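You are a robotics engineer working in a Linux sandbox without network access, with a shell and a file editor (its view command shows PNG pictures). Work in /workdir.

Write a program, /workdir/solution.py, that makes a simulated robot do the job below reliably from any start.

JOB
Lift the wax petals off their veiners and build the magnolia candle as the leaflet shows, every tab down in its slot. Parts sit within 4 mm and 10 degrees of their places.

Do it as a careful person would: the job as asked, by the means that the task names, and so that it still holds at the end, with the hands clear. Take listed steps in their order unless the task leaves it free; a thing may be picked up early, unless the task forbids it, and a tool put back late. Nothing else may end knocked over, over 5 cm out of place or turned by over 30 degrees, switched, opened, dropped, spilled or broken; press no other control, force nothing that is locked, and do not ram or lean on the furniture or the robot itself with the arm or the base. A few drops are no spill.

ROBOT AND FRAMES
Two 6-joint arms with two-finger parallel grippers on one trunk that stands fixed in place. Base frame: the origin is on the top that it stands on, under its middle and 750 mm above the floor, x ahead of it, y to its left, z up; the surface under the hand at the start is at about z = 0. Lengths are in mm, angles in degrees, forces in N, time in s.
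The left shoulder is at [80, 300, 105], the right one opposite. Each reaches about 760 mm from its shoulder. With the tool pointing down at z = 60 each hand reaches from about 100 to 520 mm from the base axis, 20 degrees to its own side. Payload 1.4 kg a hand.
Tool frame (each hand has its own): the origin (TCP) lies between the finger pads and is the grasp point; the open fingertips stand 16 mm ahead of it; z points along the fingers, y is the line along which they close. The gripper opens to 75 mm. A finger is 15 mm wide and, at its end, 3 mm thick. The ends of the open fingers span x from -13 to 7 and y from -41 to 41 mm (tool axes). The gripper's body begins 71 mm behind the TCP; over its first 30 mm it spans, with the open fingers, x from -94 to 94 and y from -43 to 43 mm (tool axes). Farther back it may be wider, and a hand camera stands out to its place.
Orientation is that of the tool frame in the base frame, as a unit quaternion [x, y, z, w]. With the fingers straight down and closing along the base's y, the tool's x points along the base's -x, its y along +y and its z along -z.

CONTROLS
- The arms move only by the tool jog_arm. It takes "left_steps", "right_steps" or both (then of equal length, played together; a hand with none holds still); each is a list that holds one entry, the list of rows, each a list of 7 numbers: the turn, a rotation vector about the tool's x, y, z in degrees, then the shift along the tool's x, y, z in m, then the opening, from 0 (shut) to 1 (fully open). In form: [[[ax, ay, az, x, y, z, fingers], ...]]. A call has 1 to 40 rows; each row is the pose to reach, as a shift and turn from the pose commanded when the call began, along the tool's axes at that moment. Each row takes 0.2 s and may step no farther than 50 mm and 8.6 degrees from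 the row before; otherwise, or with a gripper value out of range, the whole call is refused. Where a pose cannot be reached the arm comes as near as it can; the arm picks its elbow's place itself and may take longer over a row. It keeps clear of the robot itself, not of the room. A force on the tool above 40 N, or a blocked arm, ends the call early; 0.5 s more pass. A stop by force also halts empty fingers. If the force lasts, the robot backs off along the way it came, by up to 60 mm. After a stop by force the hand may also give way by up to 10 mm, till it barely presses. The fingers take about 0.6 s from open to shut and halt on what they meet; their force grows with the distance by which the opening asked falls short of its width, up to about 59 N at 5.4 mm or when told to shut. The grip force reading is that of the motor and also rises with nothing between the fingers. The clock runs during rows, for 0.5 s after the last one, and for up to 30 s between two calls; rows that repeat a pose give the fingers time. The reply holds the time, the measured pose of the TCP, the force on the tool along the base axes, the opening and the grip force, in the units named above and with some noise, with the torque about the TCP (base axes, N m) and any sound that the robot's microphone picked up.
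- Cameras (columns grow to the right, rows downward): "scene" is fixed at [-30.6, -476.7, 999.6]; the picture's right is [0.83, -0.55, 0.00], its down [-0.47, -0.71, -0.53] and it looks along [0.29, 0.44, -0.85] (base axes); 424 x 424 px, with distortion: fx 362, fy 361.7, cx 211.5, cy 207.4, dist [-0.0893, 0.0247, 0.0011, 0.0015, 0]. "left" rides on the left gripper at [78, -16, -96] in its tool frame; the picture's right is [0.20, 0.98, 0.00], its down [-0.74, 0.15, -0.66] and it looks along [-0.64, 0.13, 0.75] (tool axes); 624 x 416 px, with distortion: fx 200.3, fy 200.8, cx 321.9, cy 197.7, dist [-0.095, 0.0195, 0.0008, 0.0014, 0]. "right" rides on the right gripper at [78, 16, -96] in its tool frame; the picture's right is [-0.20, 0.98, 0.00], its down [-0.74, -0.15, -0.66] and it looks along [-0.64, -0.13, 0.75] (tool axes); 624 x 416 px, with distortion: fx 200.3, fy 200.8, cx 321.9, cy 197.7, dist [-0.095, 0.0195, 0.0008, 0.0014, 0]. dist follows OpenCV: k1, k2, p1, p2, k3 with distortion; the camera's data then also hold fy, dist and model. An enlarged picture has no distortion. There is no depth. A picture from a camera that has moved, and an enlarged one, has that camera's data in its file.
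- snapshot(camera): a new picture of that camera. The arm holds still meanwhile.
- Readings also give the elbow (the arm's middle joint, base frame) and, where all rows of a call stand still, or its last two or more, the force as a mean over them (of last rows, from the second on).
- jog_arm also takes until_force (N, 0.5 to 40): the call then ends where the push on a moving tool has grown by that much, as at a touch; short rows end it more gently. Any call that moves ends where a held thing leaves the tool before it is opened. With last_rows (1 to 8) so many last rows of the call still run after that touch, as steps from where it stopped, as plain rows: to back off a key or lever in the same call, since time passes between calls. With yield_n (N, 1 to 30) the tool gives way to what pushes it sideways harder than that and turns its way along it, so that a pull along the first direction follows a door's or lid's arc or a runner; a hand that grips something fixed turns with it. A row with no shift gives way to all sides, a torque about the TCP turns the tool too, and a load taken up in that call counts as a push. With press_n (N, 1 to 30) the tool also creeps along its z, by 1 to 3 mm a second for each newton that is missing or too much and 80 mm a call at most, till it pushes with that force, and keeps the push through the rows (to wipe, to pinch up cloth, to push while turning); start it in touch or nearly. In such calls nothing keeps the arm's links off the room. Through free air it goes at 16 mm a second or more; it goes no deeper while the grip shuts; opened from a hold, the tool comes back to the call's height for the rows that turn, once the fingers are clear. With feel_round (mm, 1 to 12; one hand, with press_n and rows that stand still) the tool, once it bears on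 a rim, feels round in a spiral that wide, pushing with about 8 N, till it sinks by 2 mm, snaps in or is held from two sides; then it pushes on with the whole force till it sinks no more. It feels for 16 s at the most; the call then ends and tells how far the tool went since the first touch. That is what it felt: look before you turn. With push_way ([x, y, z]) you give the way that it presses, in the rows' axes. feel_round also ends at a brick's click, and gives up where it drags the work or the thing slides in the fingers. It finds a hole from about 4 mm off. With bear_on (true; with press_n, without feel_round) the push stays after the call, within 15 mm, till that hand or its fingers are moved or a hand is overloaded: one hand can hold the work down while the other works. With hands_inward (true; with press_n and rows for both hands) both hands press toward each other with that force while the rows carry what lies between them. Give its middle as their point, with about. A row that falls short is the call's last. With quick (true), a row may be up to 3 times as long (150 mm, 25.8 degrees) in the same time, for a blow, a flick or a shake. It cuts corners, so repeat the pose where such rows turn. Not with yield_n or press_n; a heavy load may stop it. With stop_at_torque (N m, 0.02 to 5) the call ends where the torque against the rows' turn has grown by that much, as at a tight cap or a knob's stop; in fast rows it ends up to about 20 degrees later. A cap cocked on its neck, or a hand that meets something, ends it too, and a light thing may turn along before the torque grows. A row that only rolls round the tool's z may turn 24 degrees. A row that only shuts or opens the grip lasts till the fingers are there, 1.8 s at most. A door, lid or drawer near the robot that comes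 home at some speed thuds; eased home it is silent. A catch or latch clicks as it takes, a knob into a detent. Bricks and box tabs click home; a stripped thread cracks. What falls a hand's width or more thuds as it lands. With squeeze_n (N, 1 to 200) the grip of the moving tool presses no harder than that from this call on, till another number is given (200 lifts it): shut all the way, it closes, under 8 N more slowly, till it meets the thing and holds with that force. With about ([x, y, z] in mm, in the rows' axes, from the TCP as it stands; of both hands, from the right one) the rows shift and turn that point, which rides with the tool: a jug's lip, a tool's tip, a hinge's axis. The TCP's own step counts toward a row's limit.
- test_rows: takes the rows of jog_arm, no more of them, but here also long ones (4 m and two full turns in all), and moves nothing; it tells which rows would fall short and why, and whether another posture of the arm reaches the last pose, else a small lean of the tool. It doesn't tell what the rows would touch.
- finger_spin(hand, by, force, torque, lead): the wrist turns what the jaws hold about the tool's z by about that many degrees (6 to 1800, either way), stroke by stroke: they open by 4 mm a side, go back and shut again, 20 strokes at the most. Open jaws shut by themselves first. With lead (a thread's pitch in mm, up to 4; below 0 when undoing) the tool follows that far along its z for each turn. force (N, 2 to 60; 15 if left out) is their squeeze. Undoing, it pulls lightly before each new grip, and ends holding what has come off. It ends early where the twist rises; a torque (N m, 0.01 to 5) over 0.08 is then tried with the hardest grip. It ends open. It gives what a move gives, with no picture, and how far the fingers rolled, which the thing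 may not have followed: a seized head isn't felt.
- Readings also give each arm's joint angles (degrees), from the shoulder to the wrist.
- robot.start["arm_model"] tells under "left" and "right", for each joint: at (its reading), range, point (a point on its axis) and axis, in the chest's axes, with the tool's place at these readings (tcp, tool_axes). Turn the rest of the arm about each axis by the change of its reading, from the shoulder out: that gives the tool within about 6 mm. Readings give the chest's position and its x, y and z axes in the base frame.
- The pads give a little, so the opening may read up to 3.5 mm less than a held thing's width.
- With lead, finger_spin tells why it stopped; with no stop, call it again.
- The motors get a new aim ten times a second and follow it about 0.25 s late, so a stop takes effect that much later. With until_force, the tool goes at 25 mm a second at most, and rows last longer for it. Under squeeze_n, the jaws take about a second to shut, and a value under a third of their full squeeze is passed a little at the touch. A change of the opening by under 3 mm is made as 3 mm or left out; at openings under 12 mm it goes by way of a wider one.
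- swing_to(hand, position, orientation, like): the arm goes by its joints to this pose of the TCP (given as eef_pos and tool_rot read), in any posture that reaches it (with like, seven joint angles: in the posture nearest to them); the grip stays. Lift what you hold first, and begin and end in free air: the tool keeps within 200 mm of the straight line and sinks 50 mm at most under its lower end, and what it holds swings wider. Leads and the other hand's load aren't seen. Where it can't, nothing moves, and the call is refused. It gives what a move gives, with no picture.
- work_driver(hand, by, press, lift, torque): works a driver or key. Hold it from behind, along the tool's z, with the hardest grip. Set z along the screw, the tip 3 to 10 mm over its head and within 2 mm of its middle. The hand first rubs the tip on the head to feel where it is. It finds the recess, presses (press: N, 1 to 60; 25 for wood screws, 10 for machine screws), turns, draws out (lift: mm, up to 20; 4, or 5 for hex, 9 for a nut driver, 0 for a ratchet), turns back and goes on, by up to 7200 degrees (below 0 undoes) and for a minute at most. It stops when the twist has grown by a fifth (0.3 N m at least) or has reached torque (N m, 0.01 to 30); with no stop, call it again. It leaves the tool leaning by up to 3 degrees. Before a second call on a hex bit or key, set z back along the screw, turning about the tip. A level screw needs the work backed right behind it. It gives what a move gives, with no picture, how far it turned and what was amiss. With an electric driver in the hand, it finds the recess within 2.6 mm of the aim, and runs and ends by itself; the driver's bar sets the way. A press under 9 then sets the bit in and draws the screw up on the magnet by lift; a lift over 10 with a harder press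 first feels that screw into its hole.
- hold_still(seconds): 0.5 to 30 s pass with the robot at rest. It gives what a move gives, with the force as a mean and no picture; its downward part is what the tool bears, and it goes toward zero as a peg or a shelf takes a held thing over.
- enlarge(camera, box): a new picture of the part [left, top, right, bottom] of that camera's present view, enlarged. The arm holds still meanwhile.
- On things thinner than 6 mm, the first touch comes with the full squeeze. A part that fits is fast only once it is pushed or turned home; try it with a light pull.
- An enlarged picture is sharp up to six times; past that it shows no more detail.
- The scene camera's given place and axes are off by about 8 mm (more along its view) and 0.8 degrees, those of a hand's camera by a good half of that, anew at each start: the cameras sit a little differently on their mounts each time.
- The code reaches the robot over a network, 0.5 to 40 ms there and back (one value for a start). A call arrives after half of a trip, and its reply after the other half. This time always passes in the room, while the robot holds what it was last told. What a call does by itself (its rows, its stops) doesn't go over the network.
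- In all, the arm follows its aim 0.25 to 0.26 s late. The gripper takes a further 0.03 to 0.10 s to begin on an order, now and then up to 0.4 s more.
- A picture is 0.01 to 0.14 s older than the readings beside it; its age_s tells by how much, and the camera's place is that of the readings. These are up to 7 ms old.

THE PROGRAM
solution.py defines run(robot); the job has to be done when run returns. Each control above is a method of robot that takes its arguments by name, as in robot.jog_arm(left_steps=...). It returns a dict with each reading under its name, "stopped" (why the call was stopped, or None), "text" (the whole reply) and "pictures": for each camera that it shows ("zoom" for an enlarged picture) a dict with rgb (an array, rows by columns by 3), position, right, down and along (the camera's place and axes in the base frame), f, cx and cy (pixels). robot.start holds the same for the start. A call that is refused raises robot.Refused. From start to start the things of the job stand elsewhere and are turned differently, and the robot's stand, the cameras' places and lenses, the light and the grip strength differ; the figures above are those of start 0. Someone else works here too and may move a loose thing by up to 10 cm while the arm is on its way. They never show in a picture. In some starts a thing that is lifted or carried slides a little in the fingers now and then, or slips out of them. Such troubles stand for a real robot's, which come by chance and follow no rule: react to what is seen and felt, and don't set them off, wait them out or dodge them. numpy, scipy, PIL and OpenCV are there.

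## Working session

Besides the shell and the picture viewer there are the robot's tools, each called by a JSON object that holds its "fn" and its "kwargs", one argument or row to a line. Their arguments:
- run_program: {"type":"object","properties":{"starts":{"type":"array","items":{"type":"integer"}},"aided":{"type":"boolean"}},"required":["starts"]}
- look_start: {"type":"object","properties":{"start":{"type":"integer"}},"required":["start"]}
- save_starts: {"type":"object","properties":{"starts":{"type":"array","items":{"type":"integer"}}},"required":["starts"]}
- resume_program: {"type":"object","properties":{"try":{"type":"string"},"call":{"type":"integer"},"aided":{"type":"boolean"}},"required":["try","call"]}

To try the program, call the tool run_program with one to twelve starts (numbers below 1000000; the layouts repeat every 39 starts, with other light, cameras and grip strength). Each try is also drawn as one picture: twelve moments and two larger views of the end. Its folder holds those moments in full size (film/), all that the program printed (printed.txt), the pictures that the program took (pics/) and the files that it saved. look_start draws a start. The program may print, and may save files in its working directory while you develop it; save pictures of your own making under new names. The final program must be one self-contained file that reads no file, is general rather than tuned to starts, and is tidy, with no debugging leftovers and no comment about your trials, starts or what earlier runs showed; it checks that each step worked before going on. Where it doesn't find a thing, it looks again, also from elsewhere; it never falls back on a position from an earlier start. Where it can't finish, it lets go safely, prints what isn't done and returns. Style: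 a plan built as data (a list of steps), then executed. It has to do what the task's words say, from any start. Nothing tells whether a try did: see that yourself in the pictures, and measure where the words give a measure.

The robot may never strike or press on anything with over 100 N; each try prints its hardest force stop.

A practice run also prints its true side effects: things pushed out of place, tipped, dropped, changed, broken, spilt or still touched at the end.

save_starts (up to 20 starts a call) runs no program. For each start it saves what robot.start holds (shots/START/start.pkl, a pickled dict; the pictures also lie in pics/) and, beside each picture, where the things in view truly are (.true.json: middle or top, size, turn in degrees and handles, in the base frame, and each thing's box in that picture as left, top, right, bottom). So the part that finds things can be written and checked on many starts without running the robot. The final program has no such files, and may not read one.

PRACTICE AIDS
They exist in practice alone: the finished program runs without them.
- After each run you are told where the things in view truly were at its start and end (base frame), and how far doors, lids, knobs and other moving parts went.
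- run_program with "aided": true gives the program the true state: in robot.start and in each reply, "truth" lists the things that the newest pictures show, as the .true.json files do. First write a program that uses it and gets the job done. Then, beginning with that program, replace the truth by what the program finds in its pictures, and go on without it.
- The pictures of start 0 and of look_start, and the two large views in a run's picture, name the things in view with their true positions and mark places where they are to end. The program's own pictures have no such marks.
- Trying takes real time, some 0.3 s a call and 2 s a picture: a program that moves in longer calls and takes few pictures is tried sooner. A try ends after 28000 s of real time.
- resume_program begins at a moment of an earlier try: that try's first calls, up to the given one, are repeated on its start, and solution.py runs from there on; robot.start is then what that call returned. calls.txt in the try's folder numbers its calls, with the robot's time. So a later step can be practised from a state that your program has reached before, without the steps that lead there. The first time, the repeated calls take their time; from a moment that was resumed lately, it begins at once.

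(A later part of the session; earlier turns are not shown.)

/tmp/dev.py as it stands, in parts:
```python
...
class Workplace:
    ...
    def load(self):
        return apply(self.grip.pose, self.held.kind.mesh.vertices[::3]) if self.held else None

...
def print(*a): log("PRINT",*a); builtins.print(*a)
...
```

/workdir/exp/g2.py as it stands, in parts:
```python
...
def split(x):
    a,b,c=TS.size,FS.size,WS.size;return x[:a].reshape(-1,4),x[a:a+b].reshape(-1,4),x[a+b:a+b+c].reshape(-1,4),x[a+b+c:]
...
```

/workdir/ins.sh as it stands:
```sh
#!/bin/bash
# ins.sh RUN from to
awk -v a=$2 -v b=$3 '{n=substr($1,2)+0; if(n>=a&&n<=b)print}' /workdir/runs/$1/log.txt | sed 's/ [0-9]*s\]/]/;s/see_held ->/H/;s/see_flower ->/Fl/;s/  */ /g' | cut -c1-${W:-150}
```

```bash
cd /workdir; cat parts/c_room.py; cat parts/b_arm.py
```

```text
# ---------------------------------------------------------------- room

# A finger's cross-sections in the tool frame: z, x of its back and front, y of its inner and outer face.
FINGER = np.array([[15.2, -4.75, 5.7, 0.15, 2.8], [13.7, -6.06, 6.75, 0.09, 3.0], [4, -14.9, 6.7, 0.07, 4.8],
                   [-3, -20.9, 6.7, 0.24, 6.06], [-10, -27.3, 6.5, 0.73, 7.35], [-20, -36.3, 6.7, 1.33, 10.8],
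                   [-32, -47.2, 6.7, 2.06, 15.95], [-42, -71, 6.7, 2, 21], [-50, -92, 6.7, 2, 25],
                   [-68, -94, 6.7, 2, 27]])
CELL, CORNER, CELLS = 4.0, np.array([-160.0, -900.0]), (240, 450)
CELL_CENTRES = np.float32(CORNER + CELL * (grid(*map(np.arange, CELLS)) + 0.5)).reshape(*CELLS, 2)
LEVELS = (1.0, 9, 17, 24, 47, 60, 75, 100)      # what reaches over 24 may have a thin tip as high as a veiner's
TALL = 1000.0
ROBOT_BODY = (((60, 300), 45, 150), ((60, -300), 45, 150), ((0, 0), 42, 80), ((-60, 0), 55, TALL))


def finger_points(opening):
    points = []
    for z, back, front, _, thickness in FINGER[:7]:
        across = np.linspace(back, front, int((front - back) / 10) + 2)
        outer = opening / 2 + thickness
        points += [grid(across, [-outer, outer], [z]), grid(across[[0, -1]], [-opening / 2, opening / 2], [z])]
    return np.concatenate(points)


def palm_points(side, opening):
    outer = opening / 2 + 26
    return np.concatenate([
        grid([-45, -20, 6], [-outer, outer], [-42]),
        grid([-59], [5 - outer, 22 - outer, outer - 22, outer - 5], [-37]),
        grid([-75], [-outer, 22 - outer, outer - 22, outer], [-43]),
        grid([-94], np.linspace(-outer, outer, 8), [-50, -72]),
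        grid([-50, 10], np.linspace(-1, 1, 5) * max(outer, 43), [-70]),
        grid([-75, -15], [-25, 25], [-110, -150]),
        grid([84], [-16 * side - 12, -16 * side + 12], [-92]),
        grid([68, 101], [-16 * side - 12, -16 * side + 12], [-108]),
        grid([20, 45], [-10 * side], [-115])])


def arm_points(side, q):
    """Points round the elbow, the wrist and the wrist's motor."""
    elbow, wrist, _ = chain(side, q)
    R = rot("z", q[..., 0]) @ rot("y", q[..., 1:4].sum(-1) - 180)
    ring = grid([-35, 35], [-35, 35], [0])
    return np.concatenate([elbow[..., None, :] + ring, wrist[..., None, :] + ring,
                           apply(pose(R, wrist), grid([100], [-28, 28], [-35, 70]))], -2)


def from_segment(points, a, b):
    along = np.subtract(b, a)
    share = np.clip(((points - a) * along).sum(-1) / (along ** 2).sum(-1), 0, 1)
    return norm(points - a - share[..., None] * along)


def body_room(side, q, opening):
    """How far the hand stays from what the robot keeps it off: base plates, shoulders, the mast and the upper arm."""
    elbow, _, T = chain(side, q)
    near = norm(abs(T[:, None, :2, 3]) - [[60, 300], [0, 0]]).min(-1) < 260
    points = apply(T[near], np.r_[finger_points(opening)[:16:3], palm_points(side, opening)])
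    shoulder = [60, 300 * side, 105] + rot("z", q[near, :1]) @ [20, 0, 0]
    mirrored, room = np.where([0, 1, 0], abs(points), points), np.full(len(q), 60.0)
    room[near] = np.min([(abs(mirrored - [60, 300, 0]) - [38, 111, 60]).max(-1),
                         from_segment(mirrored, (60, 300, 0), (60, 300, 105)) - 56,
                         from_segment(points, (5, 0, 0), (5, 0, 67)) - 37,
                         from_segment(points, (5, 0, 67), (-154, 0, 500)) - 22,
                         from_segment(points, shoulder, elbow[near, None]) - 40], (0, 2))
    return room


def cells(points):
    index = ((points[..., :2] - CORNER) * (1 / CELL)).astype(int)
    return np.clip(index[..., 0], 0, CELLS[0] - 1), np.clip(index[..., 1], 0, CELLS[1] - 1)


def disc(point, radius):
    x, y = CELL_CENTRES[:, :1, 0] - point[0], CELL_CENTRES[:1, :, 1] - point[1]
    return x ** 2 + y ** 2 < radius ** 2


def widened(heights, mm):
    size = 2 * round(mm / CELL) + 1
    return cv2.dilate(heights, cv2.getStructuringElement(cv2.MORPH_ELLIPSE, (size, size)))


def open_room(heights):
    """Distance from each cell to the nearest that isn't bare table."""
    return cv2.distanceTransform(np.uint8(heights == 0), cv2.DIST_L2, 5) * CELL


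class Room:
    """Heights of what stands on the table: a place is free from where bare table shows through it."""

    def __init__(self):
        x, y = np.moveaxis(CELL_CENTRES, -1, 0)
        # Only the air between and above the hands' home places is taken as free unseen.
        self.unseen = np.where((abs(y) < 430) & (x < 560), np.maximum(95, 1.5 * (x - 440)), TALL).astype(np.float32)
        self.seen = np.full(CELLS, TALL, np.float32)

    def carve(self, picture, bare):
        for level in LEVELS:
            index = np.nonzero(self.seen > level)
            points = np.c_[CELL_CENTRES[index], np.full(len(index[0]), level)]
            free = picture.lookup(bare, points) > 0
            self.seen[index[0][free], index[1][free]] = level if level > LEVELS[0] else 0

    def heights(self):
        heights = np.minimum(self.seen, self.unseen)
        for foot, radius, height in ROBOT_BODY:
            heights[disc(foot, radius)] = height
        return heights


class Obstacles:
    """A height map made ready for checking one arm's postures against it."""

    def __init__(self, arm, heights):
        self.arm, self.heights = arm, heights
        self.tight, self.medium, self.wide = (widened(heights, mm) for mm in (4, 8, 20))
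        self.walls = np.where(disc((60, 300 * arm.side), 100), 0, self.medium)

    @staticmethod
    def above(heights, points):
        return (points[..., 2] - heights[cells(points)]).min(-1)

    def hand_room(self, q, opening, finger_map, palm_map):
        arm = self.arm
        T = arm.tool(q)
        palm = np.minimum(self.above(palm_map, apply(T, palm_points(arm.side, opening))),
                          self.above(self.walls, arm_points(arm.side, q + arm.offsets)) - 35)
        return self.above(finger_map, apply(T, finger_points(opening))), palm

    def in_transit(self, q, opening, load=None, narrow=False):
        """Air under the lowest point of the hand and its load, with a wide berth as a rule."""
        heights = self.tight if narrow else self.wide
        air = np.minimum(*self.hand_room(q, opening, heights, heights))
        air[body_room(self.arm.side, q, opening) < (-3 if narrow else 10)] = -TALL
        if load is None:
            return air
        return np.minimum(air, self.above(heights, apply(self.arm.tool(q), load)))

    def lifted(self, q, height, load=None):
        """Postures that take the hand straight up from q, leaning outward about its lowest point where they must."""
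        arm, path = self.arm, []
        T, leans = arm.tool(q), np.arange(0, 50, 1.5)
        points = apply(T, [[0, 0, FINGER[0, 0]]] if load is None else load)
        pivot = points[points[:, 2].argmin()]
        swung = pose(rot("z", q[0]) @ rot("y", -leans) @ rot("z", -q[0]), pivot) @ pose(at=-pivot) @ T
        for rise in np.linspace(0, height, int(height / 20) + 2)[1:] if height > 0 else []:
            options = arm.solve(raised(swung, rise))
            fits = margin(options) > min(2.0, margin(q))
            if not fits.any():
                break
            path.append(options[fits.argmax()])
        return path

    def route(self, goal, opening, load=None):
        """Waypoints from the present posture to goal: up, across and down, as low as is safe; None if there are none."""
        arm = self.arm
        points = np.concatenate([finger_points(opening), palm_points(arm.side, opening)]
                                + ([] if load is None else [load]))
        lowest = [apply(arm.tool(q), points)[:, 2].min() for q in (arm.q, goal)]
        for narrow, folded, level in itertools.product((False, True), (False, True), (48, 70, 95, 120, 150, 190)):
            up, down = (self.lifted(q, level - low, load) for q, low in zip((arm.q, goal), lowest))
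            across = [([arm.q] + up)[-1], ([goal] + down)[-1]]
            if folded:
                across[1:1] = [np.r_[q[0], -8, 75, 80, 0, q[5]] for q in across]
            path = np.concatenate([np.linspace(a, b, int(arm.steps(a, b, 12, 4)) + 2)
                                   for a, b in zip(across, across[1:])])
            air = self.in_transit(path, opening, load, narrow)
            leaving = narrow * min(8, (air > 12).argmax())
            if air[leaving:].min() > 12:
                return up + across[1:-1] + down[::-1] + [goal]
        return None

    def viewpoints(self, target, distances, opening, load=None):
        """Safe postures that show the target clear of the hand, and the camera's place in each."""
        arm = self.arm
        yaw, lean, side = grid(np.arange(-180, 180, 20), np.arange(-10, 60, 12), np.arange(-48, 49, 12)).T
        bearing = np.degrees(np.arctan2(target[1] - 300 * arm.side, target[0] - 60))
        R = rot("z", bearing) @ rot("y", -lean) @ rot("x", side) @ DOWN @ rot("z", yaw)
        sights = unit(np.array([[0, -0.3, 1], [-0.4, -0.4, 1], [0.4, -0.4, 1], [0, -0.6, 1]]))
        spots = apply(arm.mount, np.concatenate([d * sights for d in distances]))
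        q = arm.solve(pose(R[:, None], target - spots @ R.transpose(0, 2, 1)).reshape(-1, 4, 4))
        q = q[(margin(q) > 4) & (abs(q[:, 0]) < 110)]
        q = q[self.in_transit(q, opening, load) > 20]
        return q, (arm.tool(q) @ arm.mount)[:, :3, 3]


# ---------------------------------------------------------------- arms

SIDES = {"left": 1.0, "right": -1.0}
UPPER_ARM, FOREARM, WRIST = 264.0, np.array([245.0, 0, 60]), 74.0
WRIST_TO_TCP = np.array([44.0, 0, 166.3])
JOINT_LOW = np.array([-140.0, -60, 2, -88, -75, -118])
JOINT_HIGH = np.array([140.0, 118, 170, 88, 75, 118])
FULL_OPENING = 75.0
JOINT_SCATTER = 0.12        # how far friction lets a joint stop from where it was sent
JOINT_SETS = np.array(list(itertools.product([False, True], repeat=6)))


def chain(side, q):
    """Elbow, wrist and tool pose at the joint angles q."""
    R = rot("z", q[..., 0])
    shoulder = [60, 300 * side, 105] + R @ [20, 0, 0]
    R = R @ rot("y", q[..., 1])
    elbow = shoulder + R @ [0, 0, UPPER_ARM]
    R = R @ rot("y", q[..., 2] - 90)
    wrist = elbow + R @ FOREARM
    R = R @ rot("y", q[..., 3] - 90)
    wrist = wrist - R @ [0, 0, WRIST]
    R = R @ rot("x", q[..., 4]) @ DOWN @ rot("z", q[..., 5])
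    return elbow, wrist, pose(R, wrist + R @ WRIST_TO_TCP)


def forward(side, q):
    return chain(side, q)[2]


def inverse(side, T):
    """Joint angles for the tool pose T; NaN where it is out of reach."""
    x, y, z = np.moveaxis(apply(T, -WRIST_TO_TCP) - [60, 300 * side, 105], -1, 0)
    yaw = np.arctan2(y, x)
    Q = rot("z", -np.degrees(yaw)) @ T[..., :3, :3] @ DOWN
    lean = np.arctan2(Q[..., 0, 2], Q[..., 2, 2])
    out, up = np.hypot(x, y) - 20 + WRIST * np.sin(lean), z + WRIST * np.cos(lean)
    forearm = norm(FOREARM)
    cosine = (out ** 2 + up ** 2 - UPPER_ARM ** 2 - forearm ** 2) / (2 * UPPER_ARM * forearm)
    bend = np.arccos(np.where(abs(cosine) <= 1, cosine, np.nan))
    lift = np.arctan2(out, up) - np.arctan2(forearm * np.sin(bend), UPPER_ARM + forearm * cosine)
    elbow = bend + np.arctan2(FOREARM[2], FOREARM[0])
    return np.degrees(np.stack([yaw, lift, elbow, lean + np.pi - lift - elbow,
                                np.arcsin(np.clip(-Q[..., 1, 2], -1, 1)),
                                -np.arctan2(Q[..., 1, 0], Q[..., 1, 1])], -1))


def margin(q):
    """Degrees left before the nearest joint limit."""
    return np.nan_to_num(np.minimum(q - JOINT_LOW, JOINT_HIGH - q).min(-1), nan=-99.0)


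def camera_pose(data):
    return pose(np.c_[data["right"], data["down"], data["along"]], data["position"])


class Arm:
    """One arm. Joint angles are as the motors read them, poses are calibrated."""

    def __init__(self, robot, name):
        self.robot, self.name, self.side = robot, name, SIDES[name]
        self.offsets, self.mount_error = np.zeros(6), np.zeros(6)
        self.band_bias, self.balance = np.zeros((2, 6)), np.ones(3, np.float32)
        self.opening = FULL_OPENING
        self.read(robot.start)
        self.command, self.in_step = self.q, False
        self.lens = robot.start["pictures"][name]
        self.nominal_mount = inv(forward(self.side, self.q)) @ camera_pose(self.lens)

    def read(self, reply):
        s, j = self.side, reply[self.name + "_joint angles"]
        q = np.array([-s * j[0], j[1], j[3], j[4], s * (j[5] - 90), -s * j[6]])
        tcp = forward(s, q)[:3, 3]
        J = (forward(s, q + 0.01 * np.eye(6))[:, :3, 3] - tcp) / 0.01
        self.q = q + J @ np.linalg.solve(J.T @ J + 4 * np.eye(3), reply[self.name + "_eef_pos"] - tcp)
        self.width = reply[self.name + "_gripper_width"]

    @property
    def mount(self):
        return self.nominal_mount @ from_twist(self.mount_error)

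    def tool(self, q=None):
        return forward(self.side, (self.q if q is None else q) + self.offsets)

    def solve(self, T):
        return inverse(self.side, T) - self.offsets

    def band(self, q, direction):
        """How far the command must lead each joint for it to move against its friction."""
        reach = norm(chain(self.side, q)[1][..., :2] - [60, 300 * self.side])
        half = np.zeros_like(q) + [0.36, 0, 0.75, 0.7, 0.65, 0.58]
        half[..., 1] = np.clip(0.1 + 0.0026 * reach, 0.5, 1.5)
        bias = self.band_bias
        return direction * (half + (bias[0] - bias[1]) / 2) + bias.mean(0)

    def synchronise(self):
        """Makes the robot's commanded pose known: the pose where the arm stands. If it can't, the next move will."""
        T, s = forward(self.side, self.q), self.side
        q = self.command = self.q
        try:
            self.read(self.robot.swing_to(
                hand=self.name, position=T[:3, 3].tolist(),
                orientation=Rotation.from_matrix(T[:3, :3]).as_quat().tolist(),
                like=[float(a) for a in (-s * q[0], q[1], 0, q[2], q[3], 90 + s * q[4], -s * q[5])]))
            self.in_step = True
        except self.robot.Refused:
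            self.in_step = False
            self.read(self.robot.hold_still(seconds=0.5))

    def as_rows(self, commands):
        twists = to_twist(inv(forward(self.side, self.command)) @ forward(self.side, commands))
        turns = np.degrees(twists[:, :3])
        for before, turn in zip(turns, turns[1:]):      # goes on past half a turn
            turn -= 360 * unit(turn) * (norm(turn - before) > 180)
        rows = np.c_[turns, twists[:, 3:] / 1000, np.full(len(turns), self.opening / FULL_OPENING)]
        return {self.name + "_steps": [rows.tolist()]}

    def can_follow(self, waypoints):
        """Asks the robot, which keeps clear of itself, whether it would go all the way through these waypoints."""
        legs = [np.linspace(a, b, int(self.steps(a, b, 20, 6)) + 2) for a, b in zip([self.q, *waypoints], waypoints)]
        path = np.concatenate([leg + self.band(leg, np.sign(leg[-1] - leg[0])) for leg in legs])
        path = np.clip(path[np.linspace(0, len(path) - 1, 40).astype(int)], JOINT_LOW + 0.5, JOINT_HIGH - 0.5)
        try:
            return "would meet" not in self.robot.test_rows(**self.as_rows(path))["text"]
        except self.robot.Refused:
            return True

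    def send(self, commands, **options):
        """Plays joint commands as rows; raises Setback if the robot didn't follow them all."""
        rows = []
        for a, b in zip([self.command, *commands], commands):
            parts = int(self.steps(a, b, 44, 8.0) + 1)
            rows += list(np.linspace(a, b, parts + 1)[1:])
        for first in range(0, len(rows), 21):
            chunk = np.array(rows[first:first + 21])
            try:
                reply = self.robot.jog_arm(**self.as_rows(chunk), **options)
            except self.robot.Refused as refusal:
                self.synchronise()
                raise Setback(f"a move was refused: {refusal}")
            self.read(reply)
            self.command = chunk[-1]
            if reply["stopped"] or "short by" in reply["text"]:
                self.synchronise()
                raise Setback(f"the {self.name} arm stopped short: {reply['stopped']}")

    def steps(self, a, b, mm, degrees):
        """Length of the joint move from a to b, in steps of at most the given size."""
        T = forward(self.side, np.linspace(a, b, 5))
        twists = to_twist(inv(T[:-1]) @ T[1:])
        return 4 * max(norm(twists[:, 3:]).max() / mm, np.degrees(norm(twists[:, :3])).max() / degrees)

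    def follow(self, waypoints, pace=36.0, rest=2):
        """Moves through joint waypoints at up to pace mm a row, leading each joint by its friction."""
        start, commands, direction = self.q, [], np.zeros(6)
        for a, b in zip([start, *waypoints], waypoints):
            direction = np.where(abs(b - a) > 0.02, np.sign(b - a), direction)
            parts = int(self.steps(a, b, pace, min(7.0, pace / 2.5)) + 1)
            path = np.linspace(a, b, parts + 1)[1 if commands else 0:]
            commands += list(path + self.band(path, direction))
        self.send(commands + commands[-1:] * rest)
        moved = (direction != 0) & (abs(self.q - start) > 0.08) & (rest > 0)
        lag = np.clip(self.command - self.q - self.band(self.q, direction), -0.3, 0.3)
        self.band_bias[0] += 0.35 * lag * (moved & (direction > 0))
        self.band_bias[1] += 0.35 * lag * (moved & (direction < 0))
        self.band_bias = np.clip(self.band_bias, -0.5, 0.5)
        if not self.in_step:
            self.synchronise()

    def rates(self, frame):
        """Turn and shift of a frame that rides on the tool, per degree of each joint, in base axes."""
        here, moved = self.tool() @ frame, self.tool(self.q + 0.01 * np.eye(6)) @ frame
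        turns = Rotation.from_matrix(moved[:, :3, :3] @ here[:3, :3].T).as_rotvec(degrees=True)
        return np.c_[turns, moved[:, :3, 3] - here[:3, 3]].T / 0.01

    def miss(self, frame, goal):
        """Turn (degrees) and shift that would bring a frame on the tool to its goal."""
        here = self.tool() @ frame
        turn = Rotation.from_matrix(goal[:3, :3] @ here[:3, :3].T).as_rotvec(degrees=True)
        return np.r_[turn, goal[:3, 3] - here[:3, 3]]

    def correction(self, frame, goal, tolerance):
        """The joint move that best mends the miss, given that every joint that moves adds scatter."""
        J, miss = self.rates(frame) / tolerance[:, None], self.miss(frame, goal) / tolerance
        sets = J * JOINT_SETS[:, None, :]
        moves = np.linalg.pinv(sets) @ miss
        moves = np.clip(self.q + moves, JOINT_LOW + 1.5, JOINT_HIGH - 1.5) - self.q
        cost = norm(moves @ J.T - miss) ** 2 + JOINT_SCATTER ** 2 * (sets ** 2).sum((1, 2))
        best = cost[1:].argmin() + 1
        return moves[best] * JOINT_SETS[best]

    def settle(self, frame, goal, tolerance, tries=6):
        """Nudges a frame on the tool to within tolerance (turns, then shifts) of its goal."""
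        tolerance, shove = np.asarray(tolerance, float), np.zeros(6)
        for _ in range(tries):
            if (abs(self.miss(frame, goal)) <= tolerance).all():
                return
            before, move = self.q, self.correction(frame, goal, tolerance)
            self.follow([before + move + np.sign(move) * (shove - 0.04) * (abs(move) > 0.04)], pace=6, rest=1)
            shove = np.where((abs(move) > 0.02) & (abs(self.q - before) < 0.04), shove + 0.1, 0)
            self.expect(frame, goal, 6)

    def expect(self, frame, goal, mm):
        if norm(self.miss(frame, goal)[3:]) > mm:
            raise Setback(f"something is in the {self.name} hand's way")

    def move(self, frame, goal, pace=8):
        """A short move that takes a frame on the tool to its goal."""
        q = self.solve(goal @ inv(frame))
        if margin(q) < -1.5:
            raise Setback(f"the {self.name} arm can't reach that pose")
        self.follow([np.clip(q, JOINT_LOW + 1.2, JOINT_HIGH - 1.2)], pace, rest=1)

    def set_fingers(self, opening, **options):
        self.opening = float(np.clip(opening, 0, FULL_OPENING))
        self.send([self.q + self.band(self.q, 0)] * 6, **options)
```

```bash
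cd /workdir; ls runs | tail -12; W=170 ./ins.sh 044_start26 100 262 | cut -c1-170 | grep -v "^ *$" | head -120; cat exp/harness.py | head -120
```

```text
041_start19
042_start16
043_start16
044_start20
044_start21
044_start22
044_start23
044_start24
044_start25
044_start26
044_start27
044_start28
[103] sight_base -> right True [ 75. -17. 121. 27. -9. -112.] [348.99 237.53] -0.90 [-1.56 0.36 0.09 0.08 0.83 -1.48]
[107] sight_base -> right True [ 32. 2. 115. 39. 55. 106.] [349.22 238.61] -0.71 [-1.7 0.57 -0.09 -0.15 1.11 -1.83]
[114] sight_base -> right True [ 55. 32. 78. 24. 30. -105.] [349.31 239.15] -0.64 [-1.68 0.6 -0.12 -0.15 1.08 -1.8 ]
[117] sight_base -> right True [ 86. 32. 74. 66. -42. -111.] [349.39 239.68] -0.60 [-1.6 0.64 -0.1 -0.29 1.04 -1.82]
[124] sight_base -> right True [ 76. 17. 86. 45. -31. 113.] [349.43 239.99] -0.60 [-1.55 0.67 -0.08 -0.37 1.05 -1.83]
[127] sight_base -> right True [56. 32. 76. 23. 5. 77.] [349.39 239.82] -0.65 [-1.53 0.64 -0.07 -0.33 1.05 -1.8 ]
[129] sight_base -> right True [41. 36. 68. 68. 43. 93.] [349.39 239.95] -0.68 [-1.5 0.71 -0.17 -0.29 0.97 -1.74]
[129] scan [209.39 -0.05 0. ]
[132] identify -> [415.95 129.98 6.47] white petal 0.93 [450.4 107.58 9.67] yaw 150 tilt 39.0 roll 0.3
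[133] identify -> [201.05 224.34 6.47] no
[134] identify -> [213.81 141.75 4.73] pink petal 0.88 [244.01 133.45 7.97] yaw 166 tilt 59.6 roll 0.1
[135] identify -> [376.1 -9.45 4.73] pink petal 0.84 [402.98 -26.69 6.96] yaw 145 tilt 59.5 roll 0.4
[136] identify -> [211.61 238.81 4.73] no
[136] scan [469.39 -0.05 0. ]
[139] identify -> [ 269.65 -132.32 4.73] pink petal 0.82 [ 290.31 -100.82 10.52] yaw -81 tilt -2.8 roll -4.7
[140] identify -> [507.99 48.78 4.73] pink petal 0.88 [484.61 29.23 5.17] yaw 39 tilt 60.7 roll -0.5
[141] identify -> [ 403.39 -226.78 4.73] pink petal 0.85 [ 415.33 -199.45 7.51] yaw -113 tilt 60.3 roll 0.0
[141] scan [ 469.39 -160.05 0. ]
[144] identify -> [515.23 -84.02 28.45] no
[144] scan [ 209.39 -160.05 0. ]
[146] scan [209.39 -0.05 0. ]
[151] identify -> [206.18 143.14 6.47] no
[152] identify -> [ 304.04 -126.32 6.47] no
[153] identify -> [385.27 -21.66 6.47] no
[154] identify -> [ 326.04 -155.21 6.47] no
[155] identify -> [249.02 128.79 6.47] no
[155] scan [469.39 -0.05 0. ]
[159] identify -> [515.28 53.29 6.47] no
[160] identify -> [378.1 -3.45 6.47] no
[161] identify -> [ 270.34 -136.31 6.47] no
[162] identify -> [ 400.87 -231.54 6.47] no
[163] identify -> [492.42 35.09 6.47] no
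[164] identify -> [253.81 130.9 6.47] no
[165] identify -> [ 419.26 -200.39 6.47] no
[166] identify -> [522.55 -85.45 28.45] heart 0.58 [521.42 -83.26 13.17] yaw -1 tilt 0.1 roll 0.0
[166] scan [469.39 159.95 0. ]
[169] identify -> [212.39 152.07 6.47] no
[170] identify -> [190.55 253.09 6.47] white petal 0.89 [213.97 252.34 11.84] yaw -124 tilt 38.8 roll 0.2
[171] identify -> [525.45 69.63 6.47] no
[172] identify -> [413.81 -26.65 6.47] no
[172] scan [209.39 159.95 0. ]
[175] scan [209.39 319.95 0. ]
[178] scan [469.39 319.95 0. ]
[181] identify -> [491.39 37.66 6.47] no
[182] identify -> [583.67 68.26 6.47] no
[182] scan [469.39 479.95 0. ]
[184] scan [209.39 479.95 0. ]
[184] scan [209.39 639.95 0. ]
[184] scan [469.39 639.95 0. ]
[184] take_stock pink petal cpu 27 pics 82
[186] inspect -> left pink petal True 0.82 [244.81 131.84 13.77] yaw 166 tilt 63.9 roll 1.2 low 2.18 true [211.0, 143.0, 2.0] yaw 167.0 tilt 59
[188] inspect -> left pink petal True 0.85 [407.08 -28.44 10.92] yaw 145 tilt 59.3 roll -0.0 low 2.97 true [376.0, -8.0, 2.0] yaw 146.0 tilt 59
[190] inspect -> left pink petal True 0.82 [ 293.81 -100.07 15.2 ] yaw -80 tilt -2.7 roll -5.3 low 2.21 true [286.0, -109.0, 30.0] yaw -79.0 tilt 6
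[193] inspect -> left pink petal True 0.81 [490.35 33.55 11.5 ] yaw 39 tilt 59.5 roll -0.0 low 3.58 true [492.0, 54.0, 2.0] yaw 40.0 tilt 59
[199] inspect -> right pink petal True 0.89 [ 414.32 -200.56 8.38] yaw -113 tilt 59.1 roll -0.3 low 0.38 true [400.0, -214.0, 2.0] yaw -112.0 tilt 59
[199] take_stock heart cpu 30 pics 87
[204] inspect -> right heart True 0.50 [515.95 -83.42 9.69] yaw -1 tilt 0.0 roll 0.2 low -3.22 true [509.0, -75.0, 26.0] yaw -174.0 tilt 0
[204] take_stock white petal cpu 31 pics 89
[204] scan [479.39 -80.05 0. ]
[206] scan [349.39 -80.05 0. ]
[208] scan [349.39 79.95 0. ]
[210] scan [479.39 79.95 0. ]
[215] identify -> [513.47 50.78 6.47] no
[216] identify -> [370.84 -11.69 6.47] no
[216] scan [479.39 239.95 0. ]
[218] scan [349.39 239.95 0. ]
[221] identify -> [207.26 150. 6.47] no
[222] identify -> [254.06 135.04 6.47] no
[223] identify -> [204.66 246.56 4.73] no
[223] scan [199.39 239.95 0. ]
[226] identify -> [209.97 243.1 4.73] no
[226] scan [199.39 399.95 0. ]
[228] scan [349.39 399.95 0. ]
[230] scan [479.39 399.95 0. ]
[235] identify -> [183.69 372.34 6.47] no
[235] scan [199.39 79.95 0. ]
[238] scan [199.39 -80.05 0. ]
[240] scan [ 199.39 -240.05 0. ]
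[242] scan [ 349.39 -240.05 0. ]
[244] scan [ 479.39 -240.05 0. ]
[246] scan [479.39 559.95 0. ]
[250] scan [349.39 559.95 0. ]
[252] scan [199.39 559.95 0. ]
[254] scan [199.39 719.95 0. ]
[256] scan [349.39 719.95 0. ]
[256] scan [479.39 719.95 0. ]
[259] inspect -> left white petal True 0.92 [453.74 107.42 12.88] yaw 151 tilt 38.6 roll 0.8 low 1.11 true [415.0, 129.0, 2.0] yaw 151.0 tilt 39
[261] inspect -> left white petal True 0.92 [209.58 253.28 13.02] yaw -123 tilt 38.7 roll -0.1 low 1.32 true [181.0, 232.0, 2.0] yaw -124.0 tilt 39
[261] scan [199.39 239.95 0. ]


# ================================================================ practice harness
import time, pickle, traceback, builtins
np.set_printoptions(precision=2, suppress=True, linewidth=200)
LIMIT=1700
RESUME=None
class _S: f=None; calls=0; t=0; n=0; last=None; b=None; depth=0; truth=None; pics=0; shots=[]; keep=[]
def log(*a):
    if _S.f is None: _S.f=open("log.txt","w")
    _S.f.write("[%d %.0fs] "%(_S.calls,_S.t)+" "*_S.depth+" ".join("%.2f"%x if isinstance(x,(float,np.floating)) else str(x) for x in a)+"\n");_S.f.flush()
def print(*a): log("PRINT",*a); builtins.print(*a)
class _Robot:
    def __init__(s,r): s.r=r;s.start=r.start;s.Refused=r.Refused
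    def __getattr__(s,name):
        def call(**k):
            _S.calls+=1
            if _S.calls>LIMIT: raise RuntimeError('call limit')
            r=getattr(s.r,name)(**k);_S.pics+=name in("snapshot","enlarge")
            if "time_s" in r: _S.t=r["time_s"];_S.last=r
            if r.get("truth"): _S.truth=r["truth"]
            if r.get("stopped"): log("STOPPED",name,r["stopped"])
            for line in r.get("text","").split("\n"):
                if any(w in line for w in("sound","thud","click","crack","short by","heard")): log("TEXT",line[:200])
            return r
        return call
def _att(T): return "yaw %.0f tilt %.1f roll %.1f"%(np.degrees(np.arctan2(-T[0,1],T[1,1])),np.degrees(np.arctan2(-T[2,0],T[2,2])),np.degrees(np.arcsin(np.clip(T[2,1],-1,1))))
def _g(G): return "%s phi %.0f side %.0f at %s"%("B" if G[0,0]>0 else "A",np.degrees(np.arctan2(G[0,2],-G[2,2])),np.degrees(np.arcsin(G[1,2])),apply(G,[0,0,FINGER_TIP]))
def _truth(kind,T):
    ts=[t for t in _S.truth or [] if kind.name in t["name"]]
    if not ts: return ""
    t=min(ts,key=lambda t:norm(np.array(t["centre"])-T[:3,3]));return "true %s yaw %s tilt %s"%(t["centre"],t["yaw"],t["tilt"])
def _wrap(cls,name,before=None,after=None):
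    f=getattr(cls,name)
    def g(s,*a,**k):
        if before: log(name,*before(s,*a,**k))
        _S.depth+=1
        try: r=f(s,*a,**k)
        finally: _S.depth-=1
        if after: log(name,"->",*after(s,r,*a,**k))
        return r
    setattr(cls,name,g)
_track=track
def track(picture,body,prior,cover,*a,**k):
    fit=_track(picture,body,prior,cover,*a,**k)
    if getattr(picture,"fits",None) is None: picture.call=_S.calls;picture.fits={};_flush();_S.shots.append(picture)
    key=body[0][0]
    if key not in picture.fits or fit.score>picture.fits[key][0].score or key in(WHITE.crown,PINK.crown): picture.fits[key]=(fit,body,cover,prior)
    return fit
def _flush():
    if _S.f is None: return _S.shots.clear()
    for p in _S.shots:
        rec=dict(q=p.q,offsets=p.arm.offsets,mount=p.arm.mount,way=p.way,command=p.command,arm=p.arm.name,camera=p.camera,tool=p.arm.tool(p.q),width=p.width,focal=p.focal,centre=p.centre,balance=p.arm.balance,jpg=cv2.imencode(".jpg",p.rgb[:,:,::-1],[1,97,cv2.IMWRITE_JPEG_SAMPLING_FACTOR,cv2.IMWRITE_JPEG_SAMPLING_FACTOR_444])[1],call=p.call,fits=[])
        for fit,body,cover,prior in p.fits.values():
            names=[("base" if m is BASE else next((k.name+(" crown" if m is k.crown else "") for k in SLOTS if m in(k.mesh,k.crown)),"fingers"),P) for m,P in body]
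            rec["fits"].append(dict(body=names,pose=fit.pose,score=fit.score,prior=(prior.pose,prior.cov),uv=np.float32(p.project(apply(fit.pose,visible_outline(p,body,fit.pose,cover)[0])))))
        with open("shots.pkl","ab") as f: pickle.dump(rec,f)
    _S.shots.clear()
def _force(s): return np.array(_S.last[s.arm.name+"_wrist_force"])
_wrap(Builder,"sight_base",after=lambda s,r,e:(s.arm.name,r,s.arm.q.round(),s.base[:2,3] if r else "",heading(s.base) if r else "",s.arm.offsets))
_wrap(Builder,"scan",before=lambda s,t,*a,**k:(t,))
_wrap(Builder,"identify",after=lambda s,r,k,p:(p,)+((s.parts[-1].kind.name,s.parts[-1].estimate.score,s.parts[-1].estimate.pose[:3,3],_att(s.parts[-1].estimate.pose)) if r else ("no",)))
_wrap(Builder,"inspect",after=lambda s,r,p,**k:(s.arm.name,p.kind.name,p in s.parts,p.estimate.score,p.estimate.pose[:3,3],_att(p.estimate.pose),"low",apply(p.estimate.pose,p.kind.mesh.vertices)[:,2].min(),_truth(p.kind,p.estimate.pose)))
_wrap(Builder,"choose",after=lambda s,r,k,ps:(k.name,r.part.slot,r.part.estimate.pose[:3,3],r.arm.name,_g(r.grasp.pose),"" if r.grasp.for_slots else "TAB" if r.stroke is None else "PUSH %s"%r.stroke,"cost %.1f left %.1f"%(s.rating(r),s.planner.to_finish[s.taken(k)])))
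_wrap(Builder,"refind_base",before=lambda s:(s.base[:2,3],heading(s.base)),after=lambda s,r:(s.base[:2,3],heading(s.base)))
_wrap(Builder,"measure",after=lambda s,r,p,*a:(p.estimate.score,p.estimate.pose[:3,3],_att(p.estimate.pose),"low",apply(p.estimate.pose,p.kind.mesh.vertices)[:,2].min()))
_wrap(Builder,"close_on",before=lambda s,p,g,T:(s.arm.q.round(),_g(inv(T)@s.arm.tool()),"F",_force(s)))
_wrap(Builder,"see_held",after=lambda s,r,*a:(s.grip.score,"w",s.arm.width,_g(inv(s.grip.pose)),*((lambda T:("foot",apply(T,s.held.kind.foot),_att(T)))(inv(_S.flower.pose@SLOTS[s.held.kind][_S.slot])@s.arm.tool()@s.grip.pose) if _S.slot is not None else ()),"F",_force(s)))
def _fl(s,r,*a): _S.flower=s.flower;return (s.flower.score,to_twist(inv(s.base)@s.flower.pose)*np.r_[[57.3]*3,1,1,1])
_wrap(Builder,"see_flower",after=_fl)
def _ins(s,slot,seat): _S.slot=slot;return (slot,s.held.kind.name,s.arm.name,_g(inv(s.grip.pose)))
_wrap(Builder,"enter",after=lambda s,r,o:(r,o))
_wrap(Builder,"review",before=lambda s,ps:(len(ps),))
_S.slot=None
_wrap(Builder,"insert",before=_ins)
def _fe(s,k): _S.slot=None;_save(s);return (k.name,"cpu %.0f pics %d"%(time.process_time(),_S.pics))
_wrap(Builder,"take_stock",before=_fe)
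_wrap(Builder,"set_down",before=lambda s,goal,g:(goal[:3,3],_att(goal)))
_sw=seating_error
def seating_error(k,s,T):
    e=_sw(k,s,T)
    if e[1]>1e-6: _S.err[k,s]=np.array(e)
    return e
_S.err={}
_wrap(Builder,"check_seated",after=lambda s,r,ps:[x for p in ps for x in(p.kind.name[:5],p.slot,p.estimate.score,_S.err.get((p.kind,p.slot)),"BAD" if p in r else "ok",_truth(p.kind,s.placed(p)) if len(ps)==1 else "|")])
_wrap(Builder,"back_off",before=lambda s:(s.arm.width,))
_wrap(Arm,"settle",after=lambda s,r,f,g,*a,**k:(s.miss(f,g),))
_S.way={}
_rd=Arm.read
def _read(s,r):
    q=getattr(s,"q",None);_rd(s,r)
    if q is not None:
        w=_S.way.setdefault(s.name,np.zeros(6));w[:]=np.clip(w+s.q-q,-.5,.5)
Arm.read=_read
_pi=Picture.__init__
def _pinit(s,arm,data):
    _pi(s,arm,data)
    s.way=_S.way.get(arm.name,np.zeros(6)).copy();s.command=arm.command
Picture.__init__=_pinit
import io,copy,zlib,base64
_IDS={id(k):("kind",i) for i,k in enumerate(SLOTS)};_IDS.update({id(g):("grasp",i,j) for i,k in enumerate(SLOTS) for j,g in enumerate(GRASPS[k])})
def _plain(x):
    if id(x) in _IDS: return ("ID",_IDS[id(x)])
    if isinstance(x,Arm): return ("ARM",x.name)
    if isinstance(x,(Part,Estimate,Grasp)): return ("OBJ",type(x).__name__,{k:_plain(v) for k,v in vars(x).items()})
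    if isinstance(x,(list,tuple)): return ("SEQ",type(x).__name__,[_plain(v) for v in x])
    return ("RAW",x)
def _save(b):
    st=dict(call=_S.calls,step=_S.step,arms=[{k:v for k,v in vars(a).items() if k not in("robot","lens")} for a in b.arms],lens=[dict(a.lens,rgb=None) for a in b.arms],seen=b.room.seen,parking=[b.parking[a] for a in b.arms],rest={k:_plain(getattr(b,k)) for k in("arm","base","parts","blanks","searches","inspections","failures","grasp")})
    with open("states.pkl","ab") as f: pickle.dump((_S.calls,zlib.compress(pickle.dumps(st))),f)
def _load(robot,blob):
    st=pickle.loads(zlib.decompress(base64.b64decode(blob)));b=Builder.__new__(Builder);b.arms=[]
    for d,l in zip(st["arms"],st["lens"]):
        a=Arm.__new__(Arm);vars(a).update(d);a.robot=robot;a.in_step=True;a.lens=dict(l,rgb=np.zeros((416,624,3),np.uint8));b.arms.append(a)
    def real(x):
        if x[0]=="ID": k=list(SLOTS)[x[1][1]];return k if x[1][0]=="kind" else GRASPS[k][min(x[1][2],len(GRASPS[k])-1)]
        if x[0]=="ARM": return next(a for a in b.arms if a.name==x[1])
        if x[0]=="OBJ": c=globals()[x[1]];o=c.__new__(c);vars(o).update({k:real(v) for k,v in x[2].items()});return o
        if x[0]=="SEQ": return getattr(builtins,x[1])(real(v) for v in x[2])
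        return x[1]
```

```bash
cd /workdir; ls runs/044_start26/pics | sed -n 1,400p | grep -E "^(18[0-9]|22[6-9]|23[0-9]|24[6-9]|25[0-9])_.*png"; cat runs/044_start26/calls.txt | sed -n 180,186p | cut -c1-150;  cat runs/044_start26/calls.txt | sed -n 226,258p | cut -c1-150
```

```text
180 311.5 s snapshot
181 311.6 s enlarge
182 312.2 s enlarge
183 315.2 s jog_arm
184 315.2 s snapshot
185 321.1 s jog_arm
186 321.1 s enlarge
226 389.1 s enlarge
227 391.2 s jog_arm
228 391.2 s snapshot
229 393.3 s jog_arm
230 393.3 s snapshot
231 397.9 s jog_arm
232 398.7 s swing_to
233 403.4 s jog_arm
234 403.4 s snapshot
235 403.5 s enlarge
236 409.0 s jog_arm
237 411.2 s jog_arm
238 411.2 s snapshot
239 413.6 s jog_arm
240 413.6 s snapshot
241 415.9 s jog_arm
242 415.9 s snapshot
243 418.9 s jog_arm
244 418.9 s snapshot
245 421.5 s jog_arm
246 421.6 s snapshot
247 425.6 s jog_arm
248 426.3 s swing_to
249 430.3 s jog_arm
250 430.3 s snapshot
251 434.4 s jog_arm
252 434.4 s snapshot
253 436.5 s jog_arm
254 436.5 s snapshot
255 438.6 s jog_arm
256 438.7 s snapshot
257 444.1 s jog_arm
258 444.9 s jog_arm
```

```bash
cd /workdir; ls runs/044_start26/pics | head -5; ls runs/044_start26/pics | wc -l; ls runs/044_start26/; ls runs/044_start26/pics | grep png | sed -n 78,135p | tr '\n' ' '
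```

```text
000_left.json
000_left.png
000_right.json
000_right.png
000_scene.json
1852
calls.txt
film
film.png
log.txt
pics
printed.txt
shots.pkl
solution.py
states.pkl
1096_left.png 1098_left.png 1099_zoom.png 109_zoom.png 1101_left.png 1103_left.png 1105_left.png 1107_left.png 1109_left.png 1111_left.png 1113_left.png 1115_left.png 1116_zoom.png 1118_left.png 1119_zoom.png 1120_zoom.png 1121_zoom.png 1122_zoom.png 1124_left.png 1125_zoom.png 1126_zoom.png 1127_zoom.png 1129_left.png 1133_right.png 1136_right.png 1138_right.png 1140_right.png 1142_right.png 1144_right.png 1147_right.png 1149_right.png 114_zoom.png 1151_right.png 1154_right.png 1156_right.png 1158_right.png 1163_left.png 1164_zoom.png 1165_zoom.png 1166_zoom.png 1167_zoom.png 1168_zoom.png 1169_zoom.png 1171_left.png 1173_left.png 1174_zoom.png 1175_zoom.png 1177_left.png 1179_left.png 1181_left.png 1183_left.png 1185_left.png 1187_left.png 1189_left.png 1191_left.png 1193_left.png 1195_left.png 1197_left.png 
```

```bash
cd /workdir; cat > exp/mont.py <<'E'
import sys,glob,cv2,numpy as np
run=sys.argv[1]; calls=sys.argv[2:]
ims=[]
for c in calls:
    f=glob.glob(f'/workdir/runs/{run}/pics/{int(c):03d}_*.png')
    if not f: print('none',c); continue
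    im=cv2.imread(f[0]); im=cv2.resize(im,(624,416)); cv2.putText(im,c,(5,20),0,0.7,(0,0,255),2); ims.append(im)
cols=min(3,len(ims))
while len(ims)%cols: ims.append(ims[0]*0)
cv2.imwrite('/workdir/v/s.png',np.vstack([np.hstack(ims[i:i+cols]) for i in range(0,len(ims),cols)]))
E
python3 exp/mont.py 044_start26 184 228 230 250 252 254 256 178 175
```

```text
none 228
none 230
none 254
none 256
none 178
```

View /workdir/v/s.png

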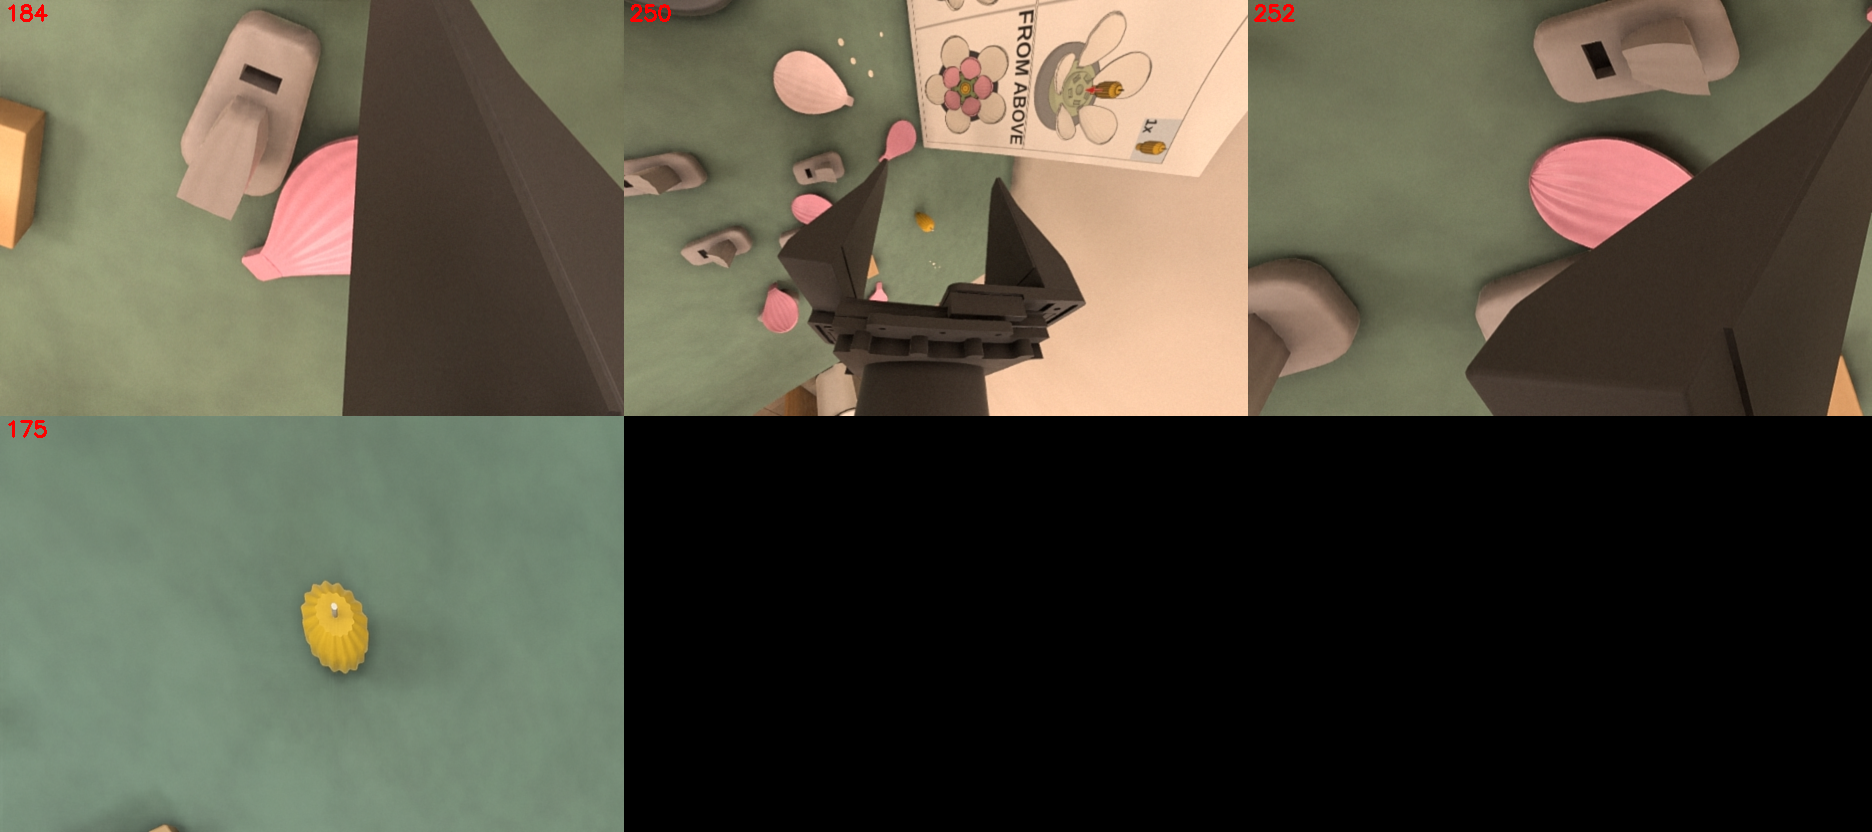

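```bash
cd /workdir; python3 - <<'E'
import glob,json,numpy as np
fs=sorted(glob.glob('runs/044_start26/pics/*.json'),key=lambda f:int(f.split('/')[-1].split('_')[0]))
for f in fs:
    n=int(f.split('/')[-1].split('_')[0])
    if 190<n<330 and 'zoom' not in f and 'true' not in f:
        d=json.load(open(f)); print(f.split('/')[-1],np.round(d['position']),np.round(d['along'],2))
E
```

```text
200_left.json [463. 163. 337.] [ 0.   -0.43 -0.9 ]
208_left.json [200. 158. 278.] [ 0.45 -0.07 -0.89]
211_left.json [204. 325. 282.] [ 0.22 -0.37 -0.9 ]
213_left.json [459. 321. 333.] [ 0.16 -0.4  -0.9 ]
217_left.json [437. 466. 275.] [ 0.06 -0.21 -0.98]
242_right.json [426. -39. 277.] [ 0.18 -0.41 -0.89]
244_right.json [306. -31. 274.] [ 0.6  -0.13 -0.79]
246_right.json [303. 112. 277.] [ 0.55 -0.29 -0.78]
250_left.json [418. 121. 271.] [ 0.41 -0.47 -0.78]
255_left.json [430. 298. 264.] [-0.15 -0.58 -0.8 ]
257_left.json [302. 302. 266.] [-0.18 -0.56 -0.81]
262_left.json [176. 334. 267.] [ 0.41 -0.5  -0.76]
265_left.json [160. 440. 274.] [ 0.43 -0.41 -0.81]
267_left.json [258. 438. 318.] [ 0.43 -0.47 -0.77]
272_right.json [331. 228. 254.] [ 0.22  0.09 -0.97]
276_right.json [120. 143. 268.] [ 0.68 -0.07 -0.73]
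278_right.json [141. -48. 274.] [ 0.6   0.09 -0.79]
280_right.json [ 137. -184.  269.] [ 0.61  0.05 -0.79]
282_right.json [ 288. -191.  272.] [ 0.33 -0.41 -0.85]
284_right.json [ 420. -194.  275.] [ 0.03 -0.62 -0.79]
289_left.json [416. 590. 268.] [ 0.18 -0.38 -0.91]
291_left.json [271. 584. 324.] [ 0.24 -0.35 -0.91]
293_left.json [136. 581. 328.] [ 0.57 -0.19 -0.8 ]
295_left.json [181. 602. 314.] [ 0.26 -0.13 -0.96]
303_left.json [172. 185. 269.] [ 0.51  0.28 -0.81]
307_left.json [331. 180. 267.] [ 0.46  0.38 -0.8 ]
313_left.json [444. 191. 264.] [-0.01  0.46 -0.89]
316_left.json [466. 344. 264.] [-0.18  0.42 -0.89]
318_left.json [341. 340. 266.] [-0.21  0.41 -0.89]
321_left.json [204. 311. 264.] [ 0.24  0.61 -0.75]
324_left.json [210. 475. 275.] [ 0.28  0.52 -0.81]
326_left.json [365. 494. 274.] [-0.01 -0.01 -1.  ]
329_left.json [484. 500. 265.] [-0.3   0.35 -0.89]
```

```bash
cd /workdir; python3 exp/mont.py 044_start26 217 265 267 289 291 293 295 324 326
```

```text
(no output)
```

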